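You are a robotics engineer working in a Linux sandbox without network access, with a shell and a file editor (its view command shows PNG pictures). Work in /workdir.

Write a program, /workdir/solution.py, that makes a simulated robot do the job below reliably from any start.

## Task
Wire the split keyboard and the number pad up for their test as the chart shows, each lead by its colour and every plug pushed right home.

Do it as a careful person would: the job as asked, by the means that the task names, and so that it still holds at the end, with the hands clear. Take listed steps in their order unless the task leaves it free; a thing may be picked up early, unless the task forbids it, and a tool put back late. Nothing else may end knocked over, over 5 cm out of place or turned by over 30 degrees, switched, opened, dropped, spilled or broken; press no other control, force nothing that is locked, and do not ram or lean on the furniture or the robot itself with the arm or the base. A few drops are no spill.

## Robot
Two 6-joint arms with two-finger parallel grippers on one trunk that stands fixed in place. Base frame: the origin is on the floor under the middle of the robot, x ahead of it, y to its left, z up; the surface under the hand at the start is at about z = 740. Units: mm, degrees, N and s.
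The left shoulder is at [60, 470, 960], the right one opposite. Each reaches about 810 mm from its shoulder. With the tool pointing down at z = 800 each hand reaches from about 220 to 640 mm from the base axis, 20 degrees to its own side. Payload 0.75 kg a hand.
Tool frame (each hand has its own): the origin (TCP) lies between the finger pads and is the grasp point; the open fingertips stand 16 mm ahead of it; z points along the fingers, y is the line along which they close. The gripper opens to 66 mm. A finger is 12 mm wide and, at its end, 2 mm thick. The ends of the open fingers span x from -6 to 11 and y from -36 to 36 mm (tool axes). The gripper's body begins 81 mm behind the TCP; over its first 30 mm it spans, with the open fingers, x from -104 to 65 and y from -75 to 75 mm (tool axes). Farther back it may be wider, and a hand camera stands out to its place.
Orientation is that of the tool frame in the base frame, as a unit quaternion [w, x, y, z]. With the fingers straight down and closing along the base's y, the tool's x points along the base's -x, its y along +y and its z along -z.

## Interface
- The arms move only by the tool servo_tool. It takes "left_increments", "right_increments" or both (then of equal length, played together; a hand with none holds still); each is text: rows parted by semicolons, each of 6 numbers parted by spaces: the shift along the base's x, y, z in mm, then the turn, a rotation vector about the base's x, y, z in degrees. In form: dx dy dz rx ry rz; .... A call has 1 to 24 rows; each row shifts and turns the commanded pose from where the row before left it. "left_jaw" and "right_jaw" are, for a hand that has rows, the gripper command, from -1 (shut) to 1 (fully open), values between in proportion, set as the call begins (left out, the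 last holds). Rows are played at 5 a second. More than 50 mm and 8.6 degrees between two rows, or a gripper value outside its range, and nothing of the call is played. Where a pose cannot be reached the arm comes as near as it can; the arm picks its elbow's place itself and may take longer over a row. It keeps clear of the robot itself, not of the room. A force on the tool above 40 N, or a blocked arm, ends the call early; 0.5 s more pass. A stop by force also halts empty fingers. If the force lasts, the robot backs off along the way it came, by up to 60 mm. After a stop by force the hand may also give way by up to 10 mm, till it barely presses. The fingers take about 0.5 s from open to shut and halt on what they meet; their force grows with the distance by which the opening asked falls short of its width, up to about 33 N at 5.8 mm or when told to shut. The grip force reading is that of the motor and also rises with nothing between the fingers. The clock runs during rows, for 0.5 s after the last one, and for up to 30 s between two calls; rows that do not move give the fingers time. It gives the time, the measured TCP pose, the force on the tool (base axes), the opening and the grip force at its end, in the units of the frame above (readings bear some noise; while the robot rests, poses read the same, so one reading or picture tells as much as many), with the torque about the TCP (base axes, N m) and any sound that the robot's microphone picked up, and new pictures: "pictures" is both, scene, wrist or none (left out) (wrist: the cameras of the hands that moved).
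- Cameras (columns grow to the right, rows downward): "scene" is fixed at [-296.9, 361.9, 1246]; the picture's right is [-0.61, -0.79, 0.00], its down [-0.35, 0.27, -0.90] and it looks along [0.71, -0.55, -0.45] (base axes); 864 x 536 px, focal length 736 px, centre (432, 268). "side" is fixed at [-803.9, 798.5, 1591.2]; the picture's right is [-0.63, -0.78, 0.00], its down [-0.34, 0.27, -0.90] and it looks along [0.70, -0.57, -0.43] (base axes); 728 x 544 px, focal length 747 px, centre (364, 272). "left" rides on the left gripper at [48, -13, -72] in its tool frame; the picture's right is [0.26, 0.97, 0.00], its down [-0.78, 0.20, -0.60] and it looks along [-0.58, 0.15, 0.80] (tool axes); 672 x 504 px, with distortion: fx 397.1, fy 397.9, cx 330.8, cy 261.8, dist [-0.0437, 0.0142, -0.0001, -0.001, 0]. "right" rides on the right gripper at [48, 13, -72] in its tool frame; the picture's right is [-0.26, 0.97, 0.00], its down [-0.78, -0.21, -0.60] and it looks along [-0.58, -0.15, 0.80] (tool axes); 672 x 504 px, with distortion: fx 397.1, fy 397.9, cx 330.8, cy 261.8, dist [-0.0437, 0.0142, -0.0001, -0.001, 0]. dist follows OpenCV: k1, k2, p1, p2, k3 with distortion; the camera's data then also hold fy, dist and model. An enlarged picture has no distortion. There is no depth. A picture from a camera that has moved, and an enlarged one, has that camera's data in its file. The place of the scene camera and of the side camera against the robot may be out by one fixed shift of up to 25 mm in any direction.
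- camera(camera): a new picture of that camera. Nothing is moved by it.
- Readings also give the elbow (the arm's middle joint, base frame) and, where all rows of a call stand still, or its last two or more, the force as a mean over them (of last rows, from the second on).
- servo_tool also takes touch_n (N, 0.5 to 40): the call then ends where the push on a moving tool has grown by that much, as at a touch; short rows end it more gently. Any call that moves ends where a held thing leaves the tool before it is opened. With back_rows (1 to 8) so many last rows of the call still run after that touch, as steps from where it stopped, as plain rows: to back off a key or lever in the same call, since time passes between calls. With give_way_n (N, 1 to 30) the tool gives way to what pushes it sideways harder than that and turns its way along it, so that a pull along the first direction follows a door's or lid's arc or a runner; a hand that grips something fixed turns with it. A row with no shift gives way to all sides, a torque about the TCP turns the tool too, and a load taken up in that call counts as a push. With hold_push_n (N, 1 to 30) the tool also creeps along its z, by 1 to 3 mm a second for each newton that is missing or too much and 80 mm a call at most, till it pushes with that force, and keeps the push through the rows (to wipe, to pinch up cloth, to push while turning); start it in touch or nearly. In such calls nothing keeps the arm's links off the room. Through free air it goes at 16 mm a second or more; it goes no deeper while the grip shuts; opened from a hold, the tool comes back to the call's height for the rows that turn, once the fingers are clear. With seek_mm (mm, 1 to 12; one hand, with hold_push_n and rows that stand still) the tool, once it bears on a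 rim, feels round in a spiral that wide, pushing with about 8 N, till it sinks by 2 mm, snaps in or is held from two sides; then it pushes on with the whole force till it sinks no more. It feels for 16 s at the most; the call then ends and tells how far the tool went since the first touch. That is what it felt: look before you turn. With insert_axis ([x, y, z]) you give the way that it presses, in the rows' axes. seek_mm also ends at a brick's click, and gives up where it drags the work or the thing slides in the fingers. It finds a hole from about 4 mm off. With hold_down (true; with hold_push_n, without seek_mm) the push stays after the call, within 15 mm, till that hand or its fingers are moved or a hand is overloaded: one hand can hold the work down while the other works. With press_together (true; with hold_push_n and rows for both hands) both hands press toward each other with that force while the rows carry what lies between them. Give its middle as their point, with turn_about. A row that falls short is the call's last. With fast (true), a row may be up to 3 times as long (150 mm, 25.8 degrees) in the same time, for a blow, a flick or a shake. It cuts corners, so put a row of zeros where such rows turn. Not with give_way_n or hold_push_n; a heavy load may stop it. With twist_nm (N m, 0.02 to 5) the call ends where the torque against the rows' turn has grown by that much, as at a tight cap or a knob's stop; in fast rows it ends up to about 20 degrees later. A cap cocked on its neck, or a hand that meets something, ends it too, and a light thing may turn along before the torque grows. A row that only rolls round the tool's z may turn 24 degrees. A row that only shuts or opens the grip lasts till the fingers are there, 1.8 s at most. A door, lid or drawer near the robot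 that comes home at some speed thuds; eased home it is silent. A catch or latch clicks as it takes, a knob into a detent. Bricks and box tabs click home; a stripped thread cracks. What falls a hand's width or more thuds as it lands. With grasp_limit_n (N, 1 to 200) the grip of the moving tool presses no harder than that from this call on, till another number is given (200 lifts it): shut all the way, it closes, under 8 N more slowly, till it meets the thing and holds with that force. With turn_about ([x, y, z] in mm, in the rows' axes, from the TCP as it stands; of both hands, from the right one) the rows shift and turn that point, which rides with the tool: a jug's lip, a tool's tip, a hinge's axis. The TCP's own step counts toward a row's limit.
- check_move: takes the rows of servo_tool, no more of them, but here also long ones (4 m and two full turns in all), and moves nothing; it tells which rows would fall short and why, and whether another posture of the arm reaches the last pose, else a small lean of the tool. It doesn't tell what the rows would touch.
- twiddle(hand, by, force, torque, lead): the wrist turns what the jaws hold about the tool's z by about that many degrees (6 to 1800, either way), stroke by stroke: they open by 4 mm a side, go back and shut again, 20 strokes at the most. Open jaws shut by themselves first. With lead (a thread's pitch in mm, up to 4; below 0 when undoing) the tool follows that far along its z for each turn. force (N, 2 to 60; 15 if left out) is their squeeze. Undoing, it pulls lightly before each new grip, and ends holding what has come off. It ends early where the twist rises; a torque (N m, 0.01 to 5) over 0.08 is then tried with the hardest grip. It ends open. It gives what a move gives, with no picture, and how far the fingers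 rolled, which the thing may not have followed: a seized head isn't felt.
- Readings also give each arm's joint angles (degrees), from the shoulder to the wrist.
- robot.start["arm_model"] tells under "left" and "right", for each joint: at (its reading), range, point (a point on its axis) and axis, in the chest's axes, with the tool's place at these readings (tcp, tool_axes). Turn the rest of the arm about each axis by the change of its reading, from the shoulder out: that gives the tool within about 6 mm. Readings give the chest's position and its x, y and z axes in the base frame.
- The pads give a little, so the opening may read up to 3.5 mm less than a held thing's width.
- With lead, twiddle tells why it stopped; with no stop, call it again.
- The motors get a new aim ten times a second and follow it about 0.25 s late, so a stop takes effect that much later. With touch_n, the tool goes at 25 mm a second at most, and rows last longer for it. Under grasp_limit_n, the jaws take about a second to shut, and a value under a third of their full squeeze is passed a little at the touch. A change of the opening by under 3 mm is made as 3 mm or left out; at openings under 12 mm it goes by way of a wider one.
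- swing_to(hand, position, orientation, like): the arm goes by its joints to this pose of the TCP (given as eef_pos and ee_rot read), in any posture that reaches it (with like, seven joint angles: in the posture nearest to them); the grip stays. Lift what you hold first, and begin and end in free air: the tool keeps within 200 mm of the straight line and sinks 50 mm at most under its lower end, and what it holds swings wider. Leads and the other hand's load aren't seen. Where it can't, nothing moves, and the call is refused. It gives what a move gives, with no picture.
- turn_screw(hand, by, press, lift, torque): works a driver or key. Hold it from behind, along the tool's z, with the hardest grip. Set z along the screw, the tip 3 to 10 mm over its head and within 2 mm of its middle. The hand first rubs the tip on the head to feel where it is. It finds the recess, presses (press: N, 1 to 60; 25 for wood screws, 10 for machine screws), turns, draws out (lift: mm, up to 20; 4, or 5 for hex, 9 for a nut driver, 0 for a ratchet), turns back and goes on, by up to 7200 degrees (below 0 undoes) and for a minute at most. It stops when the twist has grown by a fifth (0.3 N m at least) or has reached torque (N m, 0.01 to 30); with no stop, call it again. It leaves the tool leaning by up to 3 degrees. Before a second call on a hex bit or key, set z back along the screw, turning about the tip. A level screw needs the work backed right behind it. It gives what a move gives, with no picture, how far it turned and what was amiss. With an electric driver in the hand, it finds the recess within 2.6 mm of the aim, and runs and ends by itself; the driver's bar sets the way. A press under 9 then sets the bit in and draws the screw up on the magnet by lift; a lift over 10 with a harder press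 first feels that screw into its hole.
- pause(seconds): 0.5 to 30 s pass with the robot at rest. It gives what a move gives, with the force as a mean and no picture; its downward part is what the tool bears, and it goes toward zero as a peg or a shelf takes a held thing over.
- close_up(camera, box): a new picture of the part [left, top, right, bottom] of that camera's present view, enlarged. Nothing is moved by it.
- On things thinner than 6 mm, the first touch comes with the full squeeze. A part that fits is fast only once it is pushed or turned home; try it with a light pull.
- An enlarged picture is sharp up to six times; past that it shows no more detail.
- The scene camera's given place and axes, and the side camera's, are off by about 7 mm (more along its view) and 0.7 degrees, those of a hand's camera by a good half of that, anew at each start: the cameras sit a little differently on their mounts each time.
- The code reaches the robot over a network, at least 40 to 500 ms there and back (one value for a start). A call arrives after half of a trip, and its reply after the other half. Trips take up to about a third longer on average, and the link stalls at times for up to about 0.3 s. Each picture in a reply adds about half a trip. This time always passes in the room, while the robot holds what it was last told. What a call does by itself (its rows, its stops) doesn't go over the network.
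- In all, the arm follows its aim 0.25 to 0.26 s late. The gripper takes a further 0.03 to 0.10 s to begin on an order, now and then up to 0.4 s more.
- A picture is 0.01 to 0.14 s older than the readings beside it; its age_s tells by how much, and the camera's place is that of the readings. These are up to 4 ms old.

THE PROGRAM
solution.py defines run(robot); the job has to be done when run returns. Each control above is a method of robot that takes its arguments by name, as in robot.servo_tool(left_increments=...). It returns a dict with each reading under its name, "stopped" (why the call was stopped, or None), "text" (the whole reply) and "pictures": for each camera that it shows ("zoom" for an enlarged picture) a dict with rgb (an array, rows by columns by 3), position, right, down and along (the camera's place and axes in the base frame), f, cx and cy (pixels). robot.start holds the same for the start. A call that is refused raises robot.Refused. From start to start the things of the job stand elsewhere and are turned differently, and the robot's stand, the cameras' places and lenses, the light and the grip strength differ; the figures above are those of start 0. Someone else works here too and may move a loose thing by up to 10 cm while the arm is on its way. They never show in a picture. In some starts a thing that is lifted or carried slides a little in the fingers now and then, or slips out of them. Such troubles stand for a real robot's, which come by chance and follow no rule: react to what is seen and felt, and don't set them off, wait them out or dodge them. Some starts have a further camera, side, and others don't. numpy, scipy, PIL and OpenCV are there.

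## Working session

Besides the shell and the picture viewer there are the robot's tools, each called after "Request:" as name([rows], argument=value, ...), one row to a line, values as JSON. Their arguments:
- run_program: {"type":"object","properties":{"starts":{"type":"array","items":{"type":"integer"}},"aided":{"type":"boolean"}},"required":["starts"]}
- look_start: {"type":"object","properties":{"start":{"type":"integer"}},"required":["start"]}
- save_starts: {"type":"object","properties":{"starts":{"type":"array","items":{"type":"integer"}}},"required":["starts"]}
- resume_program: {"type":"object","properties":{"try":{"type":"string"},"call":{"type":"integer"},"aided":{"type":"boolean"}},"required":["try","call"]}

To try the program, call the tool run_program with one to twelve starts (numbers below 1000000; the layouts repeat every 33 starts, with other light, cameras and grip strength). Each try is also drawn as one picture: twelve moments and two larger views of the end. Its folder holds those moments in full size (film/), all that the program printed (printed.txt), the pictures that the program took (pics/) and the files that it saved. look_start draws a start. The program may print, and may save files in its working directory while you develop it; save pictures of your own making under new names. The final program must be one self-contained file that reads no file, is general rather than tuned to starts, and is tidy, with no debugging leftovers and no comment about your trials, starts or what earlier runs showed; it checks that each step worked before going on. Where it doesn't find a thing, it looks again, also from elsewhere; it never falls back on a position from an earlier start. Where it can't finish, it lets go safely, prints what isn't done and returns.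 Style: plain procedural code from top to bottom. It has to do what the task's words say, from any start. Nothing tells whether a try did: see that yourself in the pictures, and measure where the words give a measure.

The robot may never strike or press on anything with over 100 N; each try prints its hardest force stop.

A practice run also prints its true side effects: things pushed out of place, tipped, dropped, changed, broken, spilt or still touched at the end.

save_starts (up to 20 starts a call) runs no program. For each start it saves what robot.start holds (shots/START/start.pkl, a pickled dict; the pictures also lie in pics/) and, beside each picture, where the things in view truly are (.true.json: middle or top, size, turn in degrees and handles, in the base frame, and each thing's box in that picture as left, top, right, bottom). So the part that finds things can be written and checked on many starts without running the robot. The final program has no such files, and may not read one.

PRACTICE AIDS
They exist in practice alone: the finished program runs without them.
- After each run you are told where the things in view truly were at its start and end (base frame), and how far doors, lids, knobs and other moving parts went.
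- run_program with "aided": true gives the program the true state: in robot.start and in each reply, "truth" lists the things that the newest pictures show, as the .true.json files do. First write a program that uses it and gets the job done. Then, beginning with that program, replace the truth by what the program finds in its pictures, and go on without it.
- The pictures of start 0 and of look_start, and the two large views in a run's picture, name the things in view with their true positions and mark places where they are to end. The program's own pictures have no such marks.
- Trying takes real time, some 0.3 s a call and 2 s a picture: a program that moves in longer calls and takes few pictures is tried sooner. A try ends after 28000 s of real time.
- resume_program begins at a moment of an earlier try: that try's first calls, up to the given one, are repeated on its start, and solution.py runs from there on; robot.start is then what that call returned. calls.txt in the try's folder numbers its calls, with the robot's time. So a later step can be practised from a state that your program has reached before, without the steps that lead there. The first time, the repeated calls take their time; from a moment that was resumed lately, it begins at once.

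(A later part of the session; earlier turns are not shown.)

```bash
cd /workdir; wc -l dev/*.py; cat dev/faces.py
```

```text
    12 dev/a1.py
     8 dev/a2.py
    44 dev/a3.py
    12 dev/a4.py
    16 dev/b1.py
     9 dev/b2.py
    34 dev/b3.py
    29 dev/b4.py
     9 dev/b5.py
    21 dev/b6.py
    14 dev/c1.py
    16 dev/c2.py
    32 dev/d1.py
    24 dev/d2.py
    37 dev/d3.py
   185 dev/devices.py
    30 dev/experiment.py
   276 dev/faces.py
    38 dev/fingers.py
    57 dev/hooks.py
   283 dev/job.py
    35 dev/kin.py
    57 dev/lib.py
    38 dev/m0.py
    23 dev/m1.py
   171 dev/motion.py
   178 dev/plugs.py
    12 dev/show.py
    23 dev/t1.py
    15 dev/t10.py
    51 dev/t11.py
    11 dev/t12.py
    14 dev/t13.py
    22 dev/t14.py
    23 dev/t2.py
    20 dev/t3.py
    22 dev/t4.py
    23 dev/t5.py
    20 dev/t6.py
    29 dev/t7.py
    34 dev/t8.py
    23 dev/t9.py
   300 dev/table.py
    41 dev/view.py
  2371 total
"""Wires the split keyboard and the number pad up for their test, as the chart shows.

All seeing is done with the hands' cameras. Lengths are in millimetres; a pose is a 4 x 4 matrix in the base frame.
"""
import itertools

import cv2
import numpy as np
from numpy.linalg import inv as inverse, norm
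from PIL import Image, ImageDraw, ImageFont
from scipy.spatial.transform import Rotation
import sys; sys.path.insert(0, '/workdir/dev'); from hooks import *  # DEV

# ---------------------------------------------------------------- geometry and pictures


def turn(vector):
    return Rotation.from_rotvec(vector).as_matrix()


def turn_vector(matrix):
    return Rotation.from_matrix(matrix).as_rotvec()


def frame(axes=np.eye(3), origin=(0, 0, 0)):
    pose = np.eye(4)
    pose[:3, :3], pose[:3, 3] = axes, origin
    return pose


def nudge(step):
    """A small change of pose, from a shift and a rotation vector."""
    return frame(turn(step[3:]), step[:3])


def gap(start, end):
    """The step of the nudge that takes one frame to the other."""
    change = inverse(start) @ end
    return np.r_[change[:3, 3], turn_vector(change[:3, :3])]


def place(pose, points):
    return np.asarray(points, float) @ pose[:3, :3].T + pose[:3, 3]


def moved(pose, shift):
    return frame(pose[:3, :3], pose[:3, 3] + shift)


def heading(pose):
    """The turn of a hand or a plug about the vertical, in degrees."""
    return np.degrees(np.arctan2(-pose[0, 1], pose[1, 1]))


def solve(misses, step, doubt, rounds=4):
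    """Robust least squares: misses gives rows of errors in units of their noise; step is expected within doubt of zero."""
    for _ in range(rounds):
        now = misses(step)
        slope = np.stack([(misses(step + 1e-3 * unit) - now).ravel() * 1e3 for unit in np.diag(doubt)], 1)
        change = np.zeros(len(step))
        for width in (8, 4, 2):
            left = now + (slope @ change).reshape(now.shape)
            weighted = slope.T * np.repeat(1 / (1 + (left ** 2).sum(1) / width ** 2), now.shape[1])
            change = -np.linalg.solve(weighted @ slope + np.eye(len(step)), weighted @ now.ravel() + step / doubt)
        step = step + change * doubt
    return step


def make_view(picture):
    """A picture with its camera's data; 'clear' is 1 where nothing on the hand hides the view."""
    rgb = picture['rgb'].astype(np.float32)
    axes = np.array([picture['right'], picture['down'], picture['along']]).T
    return {'rgb': rgb, 'soft': cv2.GaussianBlur(rgb, (0, 0), 1.0), 'grey': rgb.mean(axis=2),
            'clear': np.ones(rgb.shape[:2], np.float32),
            'pose': frame(Rotation.from_matrix(axes).as_matrix(), picture['position']),
            'focal': np.array([picture['f'], picture.get('fy', picture['f'])]),
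            'centre': np.array([picture['cx'], picture['cy']]),
            'dist': np.array(picture.get('dist', np.zeros(5)), float)}


def pixels(view, points):
    local = place(inverse(view['pose']), points)
    flat = np.clip(local[..., :2] / np.maximum(local[..., 2:], 1.0), -2, 2)
    x, y = flat[..., 0], flat[..., 1]
    k1, k2, p1, p2, k3 = view['dist']
    r2 = x * x + y * y
    radial = 1 + r2 * (k1 + r2 * (k2 + r2 * k3))
    bent = np.stack([x * radial + 2 * p1 * x * y + p2 * (r2 + 2 * x * x),
                     y * radial + p1 * (r2 + 2 * y * y) + 2 * p2 * x * y], -1)
    return bent * view['focal'] + view['centre']


def sample(image, spots):
    return cv2.remap(image, spots.astype(np.float32), None, cv2.INTER_LINEAR)


def hiding(view, solids, margin):
    """The view, less what these convex solids hide; the margin is in millimetres at the fingertips."""
    hidden = np.zeros(view['clear'].shape, np.uint8)
    for corners in solids:
        cv2.fillConvexPoly(hidden, cv2.convexHull(np.int32(np.round(pixels(view, corners)))), 1)
    size = 2 * int(margin * view['focal'][0] / 95) + 1
    return {**view, 'clear': view['clear'] * (cv2.dilate(hidden, np.ones((size, size))) == 0)}


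# ---------------------------------------------------------------- the faces of the devices
# A face's frame: origin in its middle, level with the sockets; x into the device, z up.
# Sockets: kind and place across. Words: place across and down, width, height. Screws and plate: half their width.

MOUTHS = {'small jack': (4.7, 4.7), 'large jack': (7.6, 7.6), 'power': (6.7, 6.7),
          'narrow usb': (9.6, 3.7), 'wide usb': (13.2, 5.7)}
FACES = {
    'right half': {'sockets': {'LINK': ('small jack', 35)}, 'screws': 55,
                   'words': [('LINK', 20.05, -0.22, 13.8, 4.5)]},
    'left half': {'sockets': {'LINK': ('small jack', -35), 'USB': ('narrow usb', 35)}, 'screws': 55,
                  'words': [('LINK', -19.7, -0.22, 13.8, 4.5), ('USB', 20.1, -0.22, 13.6, 4.6)]},
    'number pad': {'sockets': {'USB': ('narrow usb', 10)}, 'screws': 41,
                   'words': [('USB', -5.15, -0.22, 13.6, 4.6)]},
    'tester': {'sockets': {'PAD': ('wide usb', -72), 'KEYS': ('wide usb', -24),
                           'MIC': ('large jack', 24), 'POWER': ('power', 72)}, 'plate': 96,
               'words': [('PAD', -71.8, -15.3, 21.4, 7.6), ('KEYS', -23.9, -15.3, 28.7, 7.8),
                         ('MIC', 23.9, -15.3, 19.1, 7.8), ('POWER', 71.9, -15.2, 32.2, 6.2),
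                         ('KEY', -50.4, 25, 23.9, 8.3), ('MATRIX', -12, 25, 44.9, 8.3), ('TESTER', 38.5, 25, 48, 8.3)]},
    'microphone': {'sockets': {'OUT': ('large jack', 0)}, 'plate': 28.05,
                   'words': [('OUT', 0.05, -15.3, 23, 7.8), ('MICROPHONE', -0.2, 25.05, 49.9, 5.4)]},
    'supply': {'sockets': {'OUT': ('power', 0)}, 'plate': 31,
               'words': [('OUT', 0.05, -15.3, 23, 7.8), ('SUPPLY', -8, 25.2, 37.5, 6.8)]},
}
FINE = 6.0  # pixels a millimetre, in pictures of a face


def on_face(across, down, depth=0.0):
    return np.array([depth, -across, -down], float)


def face_marks(device):
    """What there is to know a face by: for each mark its name, its centre, its look and how exactly it can be placed."""
    face, marks = FACES[device], []

    def add(name, centre, ink, error):
        look = -cv2.GaussianBlur(ink.astype(np.float32), (0, 0), 0.25 * FINE)
        marks.append({'name': name, 'centre': centre, 'look': look, 'error': error})

    def canvas(width, height):
        return np.meshgrid(*[np.arange(-int(size * FINE / 2), int(size * FINE / 2) + 1) / FINE for size in (width, height)])

    def soft(inside):
        return np.clip(inside * FINE + 0.5, 0, 1)

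    def oval(width, height, margin):
        u, v = canvas(width + 2 * margin, height + 2 * margin)
        return soft((1 - np.hypot(2 * u / width, 2 * v / height)) * height / 2)

    for text, across, down, width, height in face['words']:
        sheet = Image.new('L', (90 * len(text), 130))
        ImageDraw.Draw(sheet).text((10, 10), text, 255, ImageFont.load_default(80), stroke_width=2)
        size = (int(width * FINE / 2) * 2 + 1, int(height * FINE / 2) * 2 + 1)
        ink = np.array(sheet.crop(sheet.getbbox()).resize(size, Image.BOX)) / 255
        add('word', on_face(across, down), np.pad(ink, int(1.5 * FINE)), 0.2)
    for kind, across in face['sockets'].values():
        width, height = MOUTHS[kind]
        u, v = canvas(width + 4, height + 4)
        slot = soft(width / 2 - abs(u)) * soft(height / 2 - abs(v))
        add('mouth', on_face(across, 0), slot if 'usb' in kind else oval(width, height, 2), 0.06)
    if 'screws' in face:
        for side, (depth, height) in itertools.product((-1, 1), ((5, 3), (99, 2))):
            add('screw', on_face(side * face['screws'], -11.65, depth), oval(4.5, height, 1.3), 0.15)
    else:
        u, v = canvas(8, 8)
        for side, (level, end) in itertools.product((-1, 1), ((-24.1, -1), (33.65, 1))):
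            add('corner', on_face(side * (face['plate'] - 2), level), 1 - soft(2 - side * u) * soft(2 - end * v), 0.1)
    return marks


def flatten(view, layer, face, centre, half_size, density=FINE):
    """A layer of the view as it falls on a plane parallel to the face, around a centre."""
    u, v = np.meshgrid(*[np.arange(-half, half + 1) / density for half in half_size])
    return sample(view[layer], pixels(view, place(face, centre + np.stack([0 * u, -u, -v], -1))))


def half_size_of(mark):
    return np.array(mark['look'].shape[::-1]) // 2


def view_of(views, face, mark):
    """The first of the views that shows the mark, or None."""
    return next((view for view in views
                 if flatten(view, 'clear', face, mark['centre'], half_size_of(mark) // 3, FINE / 3).mean() > 0.9), None)


def likeness(view, face, mark, reach, density=FINE):
    """How like the mark the picture is, for each shift within reach."""
    half = np.ceil(half_size_of(mark) * density / FINE).astype(int)
    look = cv2.resize(mark['look'], tuple(2 * half + 1), interpolation=cv2.INTER_AREA)
    seen = flatten(view, 'grey', face, mark['centre'], half + np.round(np.array(reach) * density).astype(int), density)
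    contrast = cv2.matchTemplate(seen, look - look.mean(), cv2.TM_CCORR) / (look.std() * look.size)
    return cv2.matchTemplate(seen, look, cv2.TM_CCOEFF_NORMED) * np.clip(contrast / 3, 0, 1)


def peak(score):
    """Where a map of scores is highest, counted from its middle, and how high."""
    row, column = np.unravel_index(np.argmax(score), score.shape)
    at = np.array([column, row], float)
    for axis, line in enumerate((score[row], score[:, column])):
        i = int(at[axis])
        if 0 < i < len(line) - 1:
            at[axis] += 0.5 * (line[i - 1] - line[i + 1]) / (line[i - 1] - 2 * line[i] + line[i + 1] - 1e-9)
    return at - np.array(score.shape[::-1]) // 2, score[row, column]


def vote(view, face, marks, reach, density=1.5):
    """The face, slid in its plane to where most of its marks are seen, and how strongly they agree."""
    slack = np.ones((3, 3))
    total = sum(cv2.dilate(np.clip(likeness(view, face, mark, reach, density) - 0.3, 0, 1) ** 2, slack) * mark['look'].size ** 0.25
                for mark in marks if mark['centre'][0] < 50)
    shift, score = peak(cv2.blur(total, slack.shape))
    return face @ frame(origin=on_face(*shift / density)), score


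def fit_face(views, face, marks, reaches, least, doubt, prior=None):
    """The face's pose from its marks, in views from one place; also the marks that agree, with their scores, and how many are in view."""
    prior = face if prior is None else prior
    eye = views[0]['pose'][:3, 3]
    for reach in reaches:
        shown = [(mark, view) for mark in marks if (view := view_of(views, face, mark))]
        found = [(mark, *peak(likeness(view, face, mark, (reach, reach)))) for mark, view in shown]
        found = [(mark, shift / FINE, score) for mark, shift, score in found if score > least]
        if not found:
            return face, [], len(shown)
        centres = np.array([mark['centre'] for mark, _, _ in found])
        errors = np.array([[mark['error'] * max(1, reach)] for mark, _, _ in found])
        seen = place(face, [mark['centre'] + on_face(*shift) for mark, shift, _ in found])

        def misses(step):
            back = inverse(prior @ nudge(step))
            start, rays = place(back, eye), (seen - eye) @ back[:3, :3].T
            return (centres - start - rays * (centres[:, :1] - start[0]) / rays[:, :1])[:, 1:]

        step = solve(lambda step: misses(step) / errors, gap(prior, face), doubt)
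        face = prior @ nudge(step)
    D['misses'] = [(m['name'], m['centre'], miss, s) for (m, _, s), miss in zip(found, misses(step))]  # DEV
    return face, [(mark, score) for (mark, _, score), miss in zip(found, misses(step)) if norm(miss) < 0.7], len(shown)


def seek_face(view, marks, guess, spread):
    """Searches for a face within a spread (depth, across, down) of a guess. Gives its pose and a quality from 0 to 1."""
    ray = guess[:3, 3] - view['pose'][:3, 3]
    steps = int(np.ceil(spread[0] / ray[0] / 0.07))
    tried = [vote(view, moved(guess, ray * (np.exp(0.07 * step) - 1)) @ frame(turn([roll, 0, 0])), marks, spread[1:])
             for step in range(-steps, steps + 1) for roll in np.radians([-6, -3, 0, 3, 6])]
    doubt = np.r_[20, 20, 20, np.radians([3, 3, 6])]
    fits = []
    for face, _ in sorted(tried, key=lambda trial: -trial[1])[:4]:
        prior = frame(guess[:3, :3], face[:3, 3])
        face = fit_face([view], face, [mark for mark in marks if mark['centre'][0] < 50], (3, 2), 0.55, doubt, prior)[0]
        face, found, shown = fit_face([view], face, marks, (8, 2, 1), 0.55, doubt, prior)
        fits.append((face, sum(score for _, score in found) / max(shown, 5, 0.5 * len(marks))))
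    return max(fits, key=lambda fit: fit[1])


def face_patches(views, face, marks):
    """The marks as small pieces of the picture of a face, to know it again by when the fingers hide most of it."""
    patches = []
    for mark in marks:
        wide, high = half_size_of(mark)
        pieces = max(1, round(wide / (3.5 * FINE))) if mark['name'] == 'word' else 1
        for piece in range(pieces):
            patch = {**mark, 'centre': mark['centre'] + on_face((2 * piece + 1 - pieces) * wide / pieces / FINE, 0),
                     'look': mark['look'][:, :2 * (wide // pieces) + 1]}
            view = view_of(views, face, patch)
            seen = flatten(view, 'grey', face, patch['centre'], half_size_of(patch)) if view else np.zeros(1)
            if seen.std() > 2 and seen.min() > 0:
                patches.append({**patch, 'look': seen, 'error': min(mark['error'], 0.1)})
            elif pieces == 1:
                patches.append({**mark, 'error': 0.2})
    return patches
```

```bash
cd /workdir; cat dev/motion.py; cat dev/devices.py
```

```text
from fingers import *  # DEV

# ---------------------------------------------------------------- moving the arms

DOWN = np.diag([-1.0, 1.0, -1.0])
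JOINTS = [0, 1, 3, 4, 5, 6]  # which of the seven angles that are read belong to joints that move
SLACK = np.radians([0.6, 1.3, 0.85, 0.55, 0.3, 0.3])  # how far a joint's aim can swing before friction lets it follow
STIFFNESS = np.array([80, 250, 225, 55, 110, 35]) * 1000.0  # N mm a radian
OPEN = 66.0
GRIPPER = np.array(list(itertools.product((-104, 57), (-75, 75), (-81, -111))))  # the corners of its body, in the tool frame
CAMERA = np.array([(68, -30, -62), (68, 30, -62)])


def hand_pose(position, yaw=0.0, tilt=0.0, lean=0.0):
    """Fingers down, tilted forward, leant to the side and then turned about the vertical (degrees)."""
    yaw, tilt, lean = np.radians([yaw, tilt, lean])
    return frame(turn([0, 0, yaw]) @ turn([lean, 0, 0]) @ turn([0, -tilt, 0]) @ DOWN, position)


def read_pose(reply, side):
    return frame(Rotation.from_quat(np.roll(reply[side + '_ee_rot'], -1)).as_matrix(), reply[side + '_eef_pos'])


def make_arm(robot, side):
    model, chest = robot.start['arm_model'][side], np.array(robot.start['chest position'])
    axes = np.array(model['axis'])[JOINTS]
    pose = read_pose(robot.start, side)
    mount = inverse(pose) @ make_view(robot.start['pictures'][side])['pose']
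    arm = {'robot': robot, 'side': side, 'axes': axes / norm(axes, axis=1)[:, None],
           'pivots': np.array(model['point'])[JOINTS] + chest, 'rest': np.radians(model['at'])[JOINTS],
           'limits': np.radians(model['range'])[JOINTS].T,
           'tool': frame(Rotation.from_matrix(np.array(model['tool_axes']).T).as_matrix(), model['tcp'] + chest),
           'aim': pose, 'sag': np.zeros(6), 'snapped': False, 'wall': -np.inf,
           'stated mount': mount, 'mount': mount, 'view': make_view(robot.start['pictures'][side])}
    note(arm, robot.start)
    return arm


def note(arm, reply):
    """Takes over the readings of a reply."""
    side = arm['side']
    arm['pose'], arm['width'] = read_pose(reply, side), reply[side + '_width']
    arm['force'] = np.array(reply.get(side + '_mean force', reply[side + '_force']))
    arm['joints'] = joints_for(arm, arm['pose'], np.radians(reply[side + '_joint angles'])[JOINTS])[0]


def pose_for(arm, joints):
    """The tool's pose at these joint angles, and how it moves with each of them."""
    pose, axes, pivots = np.eye(4), [], []
    for axis, pivot, swing in zip(arm['axes'], arm['pivots'], turn(arm['axes'] * (joints - arm['rest'])[:, None])):
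        axes.append(pose[:3, :3] @ axis)
        pivots.append(place(pose, pivot))
        pose = pose @ frame(swing, pivot - swing @ pivot)
    pose = pose @ arm['tool']
    return pose, np.vstack([np.cross(axes, pose[:3, 3] - pivots).T, np.transpose(axes)])


def difference(start, end):
    """The shift and the turn from one pose to another, in the base's axes."""
    return np.r_[end[:3, 3] - start[:3, 3], turn_vector(end[:3, :3] @ start[:3, :3].T)]


def joints_for(arm, pose, joints):
    """The joint angles for a pose that lie nearest to the given ones, and whether they reach it."""
    scale = np.array([1, 1, 1, 200, 200, 200.0])
    for _ in range(50):
        now, slope = pose_for(arm, joints)
        miss, slope = difference(now, pose) * scale, slope * scale[:, None]
        if norm(miss) < 0.002:
            break
        damping = np.eye(6) * (1 + 10 * norm(miss))
        joints = np.clip(joints + np.linalg.solve(slope.T @ slope + damping, slope.T @ miss), *arm['limits'])
    return joints, norm(miss) < 0.1


def elbow_bend(arm, pose):
    """How many degrees the elbow is bent at a pose; 0 if a joint has no room there or the gripper would meet the stand or the wall."""
    x, y, _ = place(pose, GRIPPER).min(0)
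    if x < (180 if pose[2, 3] < 800 else 150) or y < arm['wall'] + 5:
        return 0
    out, sense = pose[:3, 3] - arm['pivots'][0], arm['axes'][0, 2]
    swing = np.degrees(np.arctan2(out[1], out[0])) * sense
    joints, reached = joints_for(arm, pose, np.radians([swing, 30, 90, 0, 55, swing - sense * heading(pose)]))
    room = np.minimum(joints - arm['limits'][0], arm['limits'][1] - joints)
    return np.degrees(joints[2]) if reached and room.min() > np.radians(4) and joints[4] > np.radians(8) else 0


def can_reach(arm, pose):
    return elbow_bend(arm, pose) > 0


def route(start, end, stride):
    """Evenly spaced poses up to end; the hand turns about the vertical by way of straight ahead."""
    yaws = np.radians([heading(start), heading(end)])
    first, last = (turn([0, 0, -yaw]) @ pose[:3, :3] for yaw, pose in zip(yaws, (start, end)))
    rest, shift = turn_vector(last @ first.T), end[:3, 3] - start[:3, 3]
    count = int(max(norm(shift) / stride, np.degrees(abs(yaws[1] - yaws[0]) + norm(rest)) / 8)) + 1
    return [frame(turn([0, 0, np.interp(share, (0, 1), yaws)]) @ turn(share * rest) @ first, start[:3, 3] + share * shift)
            for share in np.arange(1, count + 1) / count]


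def play(arm, poses, opening=None, **options):
    """Plays the poses as rows. Gives the reply of the last call."""
    side = arm['side']
    if opening is not None:
        options[side + '_jaw'] = float(np.clip(2 * opening / OPEN - 1, -1, 1))
    for first in range(0, len(poses), 24):
        part = [arm['aim']] + poses[first:first + 24]
        rows = [difference(a, b) * [1, 1, 1, *np.degrees([1, 1, 1])] for a, b in zip(part, part[1:])]
        options[side + '_increments'] = '; '.join(' '.join('%.4f' % value for value in row) for row in rows)
        reply = arm['robot'].servo_tool(**options)
        note(arm, reply)
        halted = reply['stopped'] or 'out of reach' in reply['text']
        arm['aim'] = arm['pose'] if halted else part[-1]
        arm['snapped'] |= 'snap' in reply['text']
        trace_move(arm, reply, options, len(rows))  # DEV
        if halted:
            reply['stopped'] = halted
            break
    return reply


def aim_for(arm, joints, change, push=(0, 0, 0)):
    """What to command so that the soft joints, coming by this change, rest at these angles and give this push."""
    load = pose_for(arm, joints)[1][:3].T @ push
    way = np.clip(change / np.radians(0.08), -1, 1)
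    return pose_for(arm, joints + arm['sag'] + way * SLACK / 2 + load / STIFFNESS)[0]


def go(arm, *targets, opening=None, stride=45, push=(0, 0, 0), free=True):
    """Moves through the targets; in free air it learns from how the joints lag. Gives the reply."""
    poses, before, joints, start = [], arm['joints'], arm['joints'], arm['pose']
    for target in targets:
        for pose in route(start, target, 100):
            coming, joints = joints, joints_for(arm, pose, joints)[0]
        change, start = joints - coming, target
        poses += route(poses[-1] if poses else arm['aim'], aim_for(arm, joints, change, push), stride)
    reply = play(arm, poses + poses[-1:], opening)
    if free and not reply['stopped']:
        lag = joints_for(arm, arm['aim'], arm['joints'])[0] - arm['joints']
        way = np.where(abs(change) > np.radians(0.3), change, arm['joints'] - before)
        followed = (abs(arm['joints'] - before) > np.radians(0.12)) & (abs(way) > np.radians(0.12))
        sag = np.where(followed, lag - np.sign(way) * SLACK / 2, np.clip(arm['sag'], lag - SLACK / 2, lag + SLACK / 2))
        arm['sag'] += (sag - arm['sag']) * np.interp(np.degrees(abs(joints - before).max()), (3, 20), (0.5, 1))
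    return reply


def settle(arm, target, within, tries=3, point=(0, 0, 0), **options):
    """Goes to the target and corrects till a point of the tool lies within so many millimetres along each axis."""
    for _ in range(tries):
        go(arm, target, **options)
        if (abs(place(arm['pose'], point) - place(target, point)) < within).all():
            break


def look(arm, point=None, zoom=1.0):
    """A picture of the hand's camera; with a point, enlarged around that."""
    side = arm['side']
    if point is None:
        view = make_view(arm['robot'].camera(camera=side)['pictures'][side])
    else:
        size = np.array(arm['view']['grey'].shape[::-1])
        spot = pixels({**arm['view'], 'pose': arm['pose'] @ arm['mount']}, point)
        corner = np.clip(spot - size / zoom / 2, 0, size - size / zoom)
        box = [int(value) for value in np.r_[corner, corner + size / zoom]]
        view = make_view(arm['robot'].close_up(camera=side, box=box)['pictures']['zoom'])
    view['hand'] = view['pose'] @ inverse(arm['stated mount'])
    view['pose'] = view['hand'] @ arm['mount']
    view = hiding(view, [place(view['hand'], finger) for finger in both_fingers(FINGER, arm['width'])], 0.4)
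    trace_view(arm, view)  # DEV
    return view
from motion import *  # DEV

# ---------------------------------------------------------------- the devices

ROW = {'right half': (-8, 452, 0), 'left half': (0, 305, 0), 'number pad': (-8, 178, 0),
       'tester': (0, 0, 0), 'microphone': (0, -167, 0), 'supply': (0, -270, 0)}  # roughly where the faces stand, from the tester's
BENCH = np.array([(-250, -420), (0, 580)])  # the corners of the table before the devices, likewise; a wall stands along its right end
SOCKET_HEIGHT = 780.0
PARK = {'left': (280, 330, 1000), 'right': (280, -470, 1000)}
BEFORE = (-60, 0, 80)  # where the hand stands, from a socket, to look at it
CARRY = 825.0  # a height of the hand at which it clears the leads and the plugs that are in


def fly(arm, target, opening=None):
    """Takes the empty hand to a pose in free air, over all that lies between."""
    start = arm['pose']
    level = max(900.0, min(start[2, 3], target[2, 3]))
    near = norm(start[:2, 3] - target[:2, 3]) < 110 and abs(heading(start) - heading(target)) < 30
    over = [moved(pose, (0, max(0, arm['wall'] + 140 - pose[1, 3]), max(0, level - pose[2, 3]))) for pose in (start, target)]
    return go(arm, *[pose for pose, end in zip(over, (start, target)) if not near and norm(pose - end) > 5], target, opening=opening)


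def take_arm(job, side):
    """Gives the arm of this side, with the other one out of its way."""
    other = job['arms']['right' if side == 'left' else 'left']
    if norm(other['pose'][:3, 3] - PARK[other['side']]) > 30:
        fly(other, hand_pose(PARK[other['side']]))
    return job['arms'][side]


def calibrate(arm):
    """Finds where the camera sits on the hand, from the fingertips in the mean of some pictures of the table."""
    pictures = []
    for step in range(6):
        x, y, z = PARK[arm['side']]
        fly(arm, hand_pose((x + 20 * step, y - np.sign(y) * 50 * step, z - 20), 0, -15), OPEN)
        pictures.append(look(arm)['soft'])
        if step > 0:
            mount, quality = fit_mount({**arm['view'], 'soft': np.mean(pictures, 0), 'pose': arm['stated mount']}, arm['width'])
            say('mount', arm['side'], six(mount, arm['stated mount']), quality)  # DEV
            if quality > 0.93 - 0.06 * step:
                arm['mount'] = mount
                return


def serving(job, point):
    """The arm and the tilt of its hand for work on a point near the faces: an arm that is stretched out is hard to steer."""
    def merit(choice):
        side, tilt = choice
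        bend = min(elbow_bend(job['arms'][side], hand_pose(point + shift, 0, tilt)) for shift in ((-20, 0, 10), BEFORE))
        return min(bend, 70) - 0.4 * tilt + 8 * (side == 'left' and bend > 0)

    return max(itertools.product(PARK, (20, 25, 30)), key=merit)


# A hand's place is read truly, its turn some degrees askew. As all faces stand square to the robot, the axes with which
# a face is seen tell by how much. A face is kept with these axes and with the place to which a hand has to go.

def as_seen(pose, hand):
    return frame(pose[:3, :3], hand[:3, 3] + pose[:3, :3] @ (pose[:3, 3] - hand[:3, 3]))


def as_kept(pose, hand):
    return frame(pose[:3, :3], hand[:3, 3] + pose[:3, :3].T @ (pose[:3, 3] - hand[:3, 3]))


def find_row(job):
    """Finds the tester, and from it roughly where the other devices stand. Tells whether it was found."""
    arm = take_arm(job, 'right')
    for x, y in itertools.product((280, 350, 220), (-260, -330, -190)):
        fly(arm, hand_pose((x, y, 920), 0, 10), OPEN)
        face, quality = seek_face(look(arm), face_marks('tester'), frame(origin=(x + 200, y, SOCKET_HEIGHT)), (110, 70, 40))
        say('tester', six(face), quality)  # DEV
        if quality > 0.5:
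            job['places'] = {device: as_kept(face, arm['pose'])[:3, 3] + shift for device, shift in ROW.items()}
            arm['wall'] = job['places']['tester'][1] + BENCH[0][1]
            return True
    return False


def find_face(job, arm, device, across, tilt):
    """Looks at a device from before a point of its face. Gives views from there and the face as seen in them, or None."""
    marks = face_marks(device)
    for shift, spread in ((BEFORE, (35, 35, 25)), ((-130, 0, 120), (90, 110, 40)), ((-100, 50, 100), (80, 80, 30))):
        for _ in range(3):
            guess = frame(origin=job['places'][device])
            fly(arm, hand_pose(place(guess, on_face(across, 0)) + shift, 0, tilt), OPEN)
            views = [look(arm)]
            face, quality = seek_face(views[0], marks, guess, spread)
            say('survey', device, six(face), quality)  # DEV
            jot(views[0], 'face', pose=face, centres=[m['centre'] for m in marks])  # DEV
            if quality < 0.5:
                break
            job['places'][device] = as_kept(face, arm['pose'])[:3, 3]
            if shift == BEFORE and norm(job['places'][device] - guess[:3, 3]) < 22:
                return views, face
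            shift, spread = BEFORE, (20, 20, 20)
    return None


def push_to_rail(job, device):
    """Slides a keyboard back against the rail of its tray, which is to take the push on its plugs."""
    side, tilt = serving(job, job['places'][device])
    arm, tilt = take_arm(job, side), max(tilt, 25)
    if find_face(job, arm, device, 0, tilt) is None:
        return
    hand, force = hand_pose((0, 0, 0), 0, tilt), 7
    hand = moved(hand, job['places'][device] + (0, 0, 3) - place(hand, TOE))
    go(arm, moved(hand, (-25, 0, 10)), moved(hand, (-12, 0, 0)), opening=44)
    go(arm, hand, stride=6, free=False)
    slid = arm['pose'][0, 3] - hand[0, 3]
    for _ in range(20):
        stopped = go(arm, moved(hand, (slid + 2, 0, 0)), stride=6, push=(force, 0, 0), free=False)['stopped']
        before, slid = slid, arm['pose'][0, 3] - hand[0, 3]
        say('rail', force, arm['pose'][:3, 3] - hand[:3, 3])  # DEV
        force += 4 * (slid < before + 2)
        if stopped or force > 15:
            break
    say('pushed', device, slid, arm['pose'][:3, 3] - hand[:3, 3])  # DEV
    job['places'][device] = job['places'][device] + (slid, 0, 0)
    go(arm, moved(hand, (slid - 12, 0, 0)), moved(hand, (slid - 50, 0, 70)))


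def mouth_of(socket):
    return moved(socket['face'], on_face(socket['across'], 0))


def shows_mouth(socket, found):
    return any(norm(mark['centre'] - on_face(socket['across'], 0)) < 1 for mark, _ in found)


def more_views(arm, socket, point):
    """An enlarged view of a socket and, of a keyboard, a view with the fingers shut, past which its screws show."""
    views = [look(arm, point, 2.3)]
    if 'screws' in FACES[socket['device']]:
        play(arm, [arm['aim']] * 2, 0)
        views.append(look(arm))
    return views


def survey(job, socket):
    """Looks at a socket with the empty hand that is to serve it, and notes its pose and the look of the face around it."""
    device, marks = socket['device'], face_marks(socket['device'])
    side, tilt = serving(job, job['places'][device] + on_face(socket['across'], 0))
    arm = take_arm(job, side)
    seen = find_face(job, arm, device, socket['across'], tilt)
    if seen is None:
        return False
    views, face = seen
    views = more_views(arm, socket, place(face, on_face(socket['across'], 0))) + views
    doubt = np.r_[10, 10, 10, np.radians([2.5, 2.5, 3])]
    face = fit_face(views, face, marks, (6, 1.5, 1), 0.55, doubt, frame(origin=face[:3, 3]))[0]
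    socket.update(side=side, tilt=tilt, face=as_kept(face, arm['pose']), axes=face[:3, :3], patches=face_patches(views, face, marks))
    say('socket', device, socket['label'], side, tilt, six(socket['face']), len(socket['patches']), ' '.join('%s%.1f' % (m[0][0], norm(m[2])) for m in D['misses']), true(device))  # DEV
    for v in views: jot(v, 'face', pose=face, centres=[m['centre'] for m in marks])  # DEV
    return True


def face_again(arm, socket):
    """Looks at a surveyed socket and fits its face anew. Gives the enlarged view and whether the mouth is seen empty, or None."""
    fly(arm, hand_pose(mouth_of(socket)[:3, 3] + BEFORE, 0, socket['tilt']), OPEN)
    expected = as_seen(frame(socket['axes'], socket['face'][:3, 3]), arm['pose'])
    whole = look(arm)
    views = more_views(arm, socket, place(expected, on_face(socket['across'], 0))) + [whole]
    start = vote(whole, expected, socket['patches'], (15, 15), 3)[0]
    doubt = np.r_[8, 5, 5, np.radians([1, 1, 1])]
    face, found, shown = fit_face(views, start, socket['patches'], (4, 1.5, 1), 0.7, doubt, expected)
    say('again', socket['device'], socket['label'], six(face, expected), len(found), shown, true(socket['device']))  # DEV
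    for v in views: jot(v, 'face', pose=face, centres=[m['centre'] for m, _ in found])  # DEV
    if len(found) < max(3, 0.3 * shown):
        return None
    socket['face'] = as_kept(face, arm['pose'])
    return views[0], shows_mouth(socket, found)


def gap_at(socket, view):
    """How far the plug in a socket stands out from home, or None if none is seen there."""
    mouth = as_seen(mouth_of(socket), view['hand'])
    fits = [fit_plug(view, socket['kind'], socket['colour'], mouth @ frame(origin=(-out, 0, 0)),
                     np.r_[4, np.r_[0.3, 0.3, np.radians([0.5, 1, 1])] * min(1 + out / 2, 4)])
            for out in np.arange(0, PINS[socket['kind']][0], 3)]
    pose, quality = max(fits, key=lambda fit: fit[1])
    jot(view, 'plug', kind=socket['kind'], colour=socket['colour'], pose=pose, quality=quality)  # DEV
    say('gap', socket['kind'], six(pose, mouth), quality)  # DEV
    return -gap(mouth, pose)[0] if quality > 0.35 else None
```

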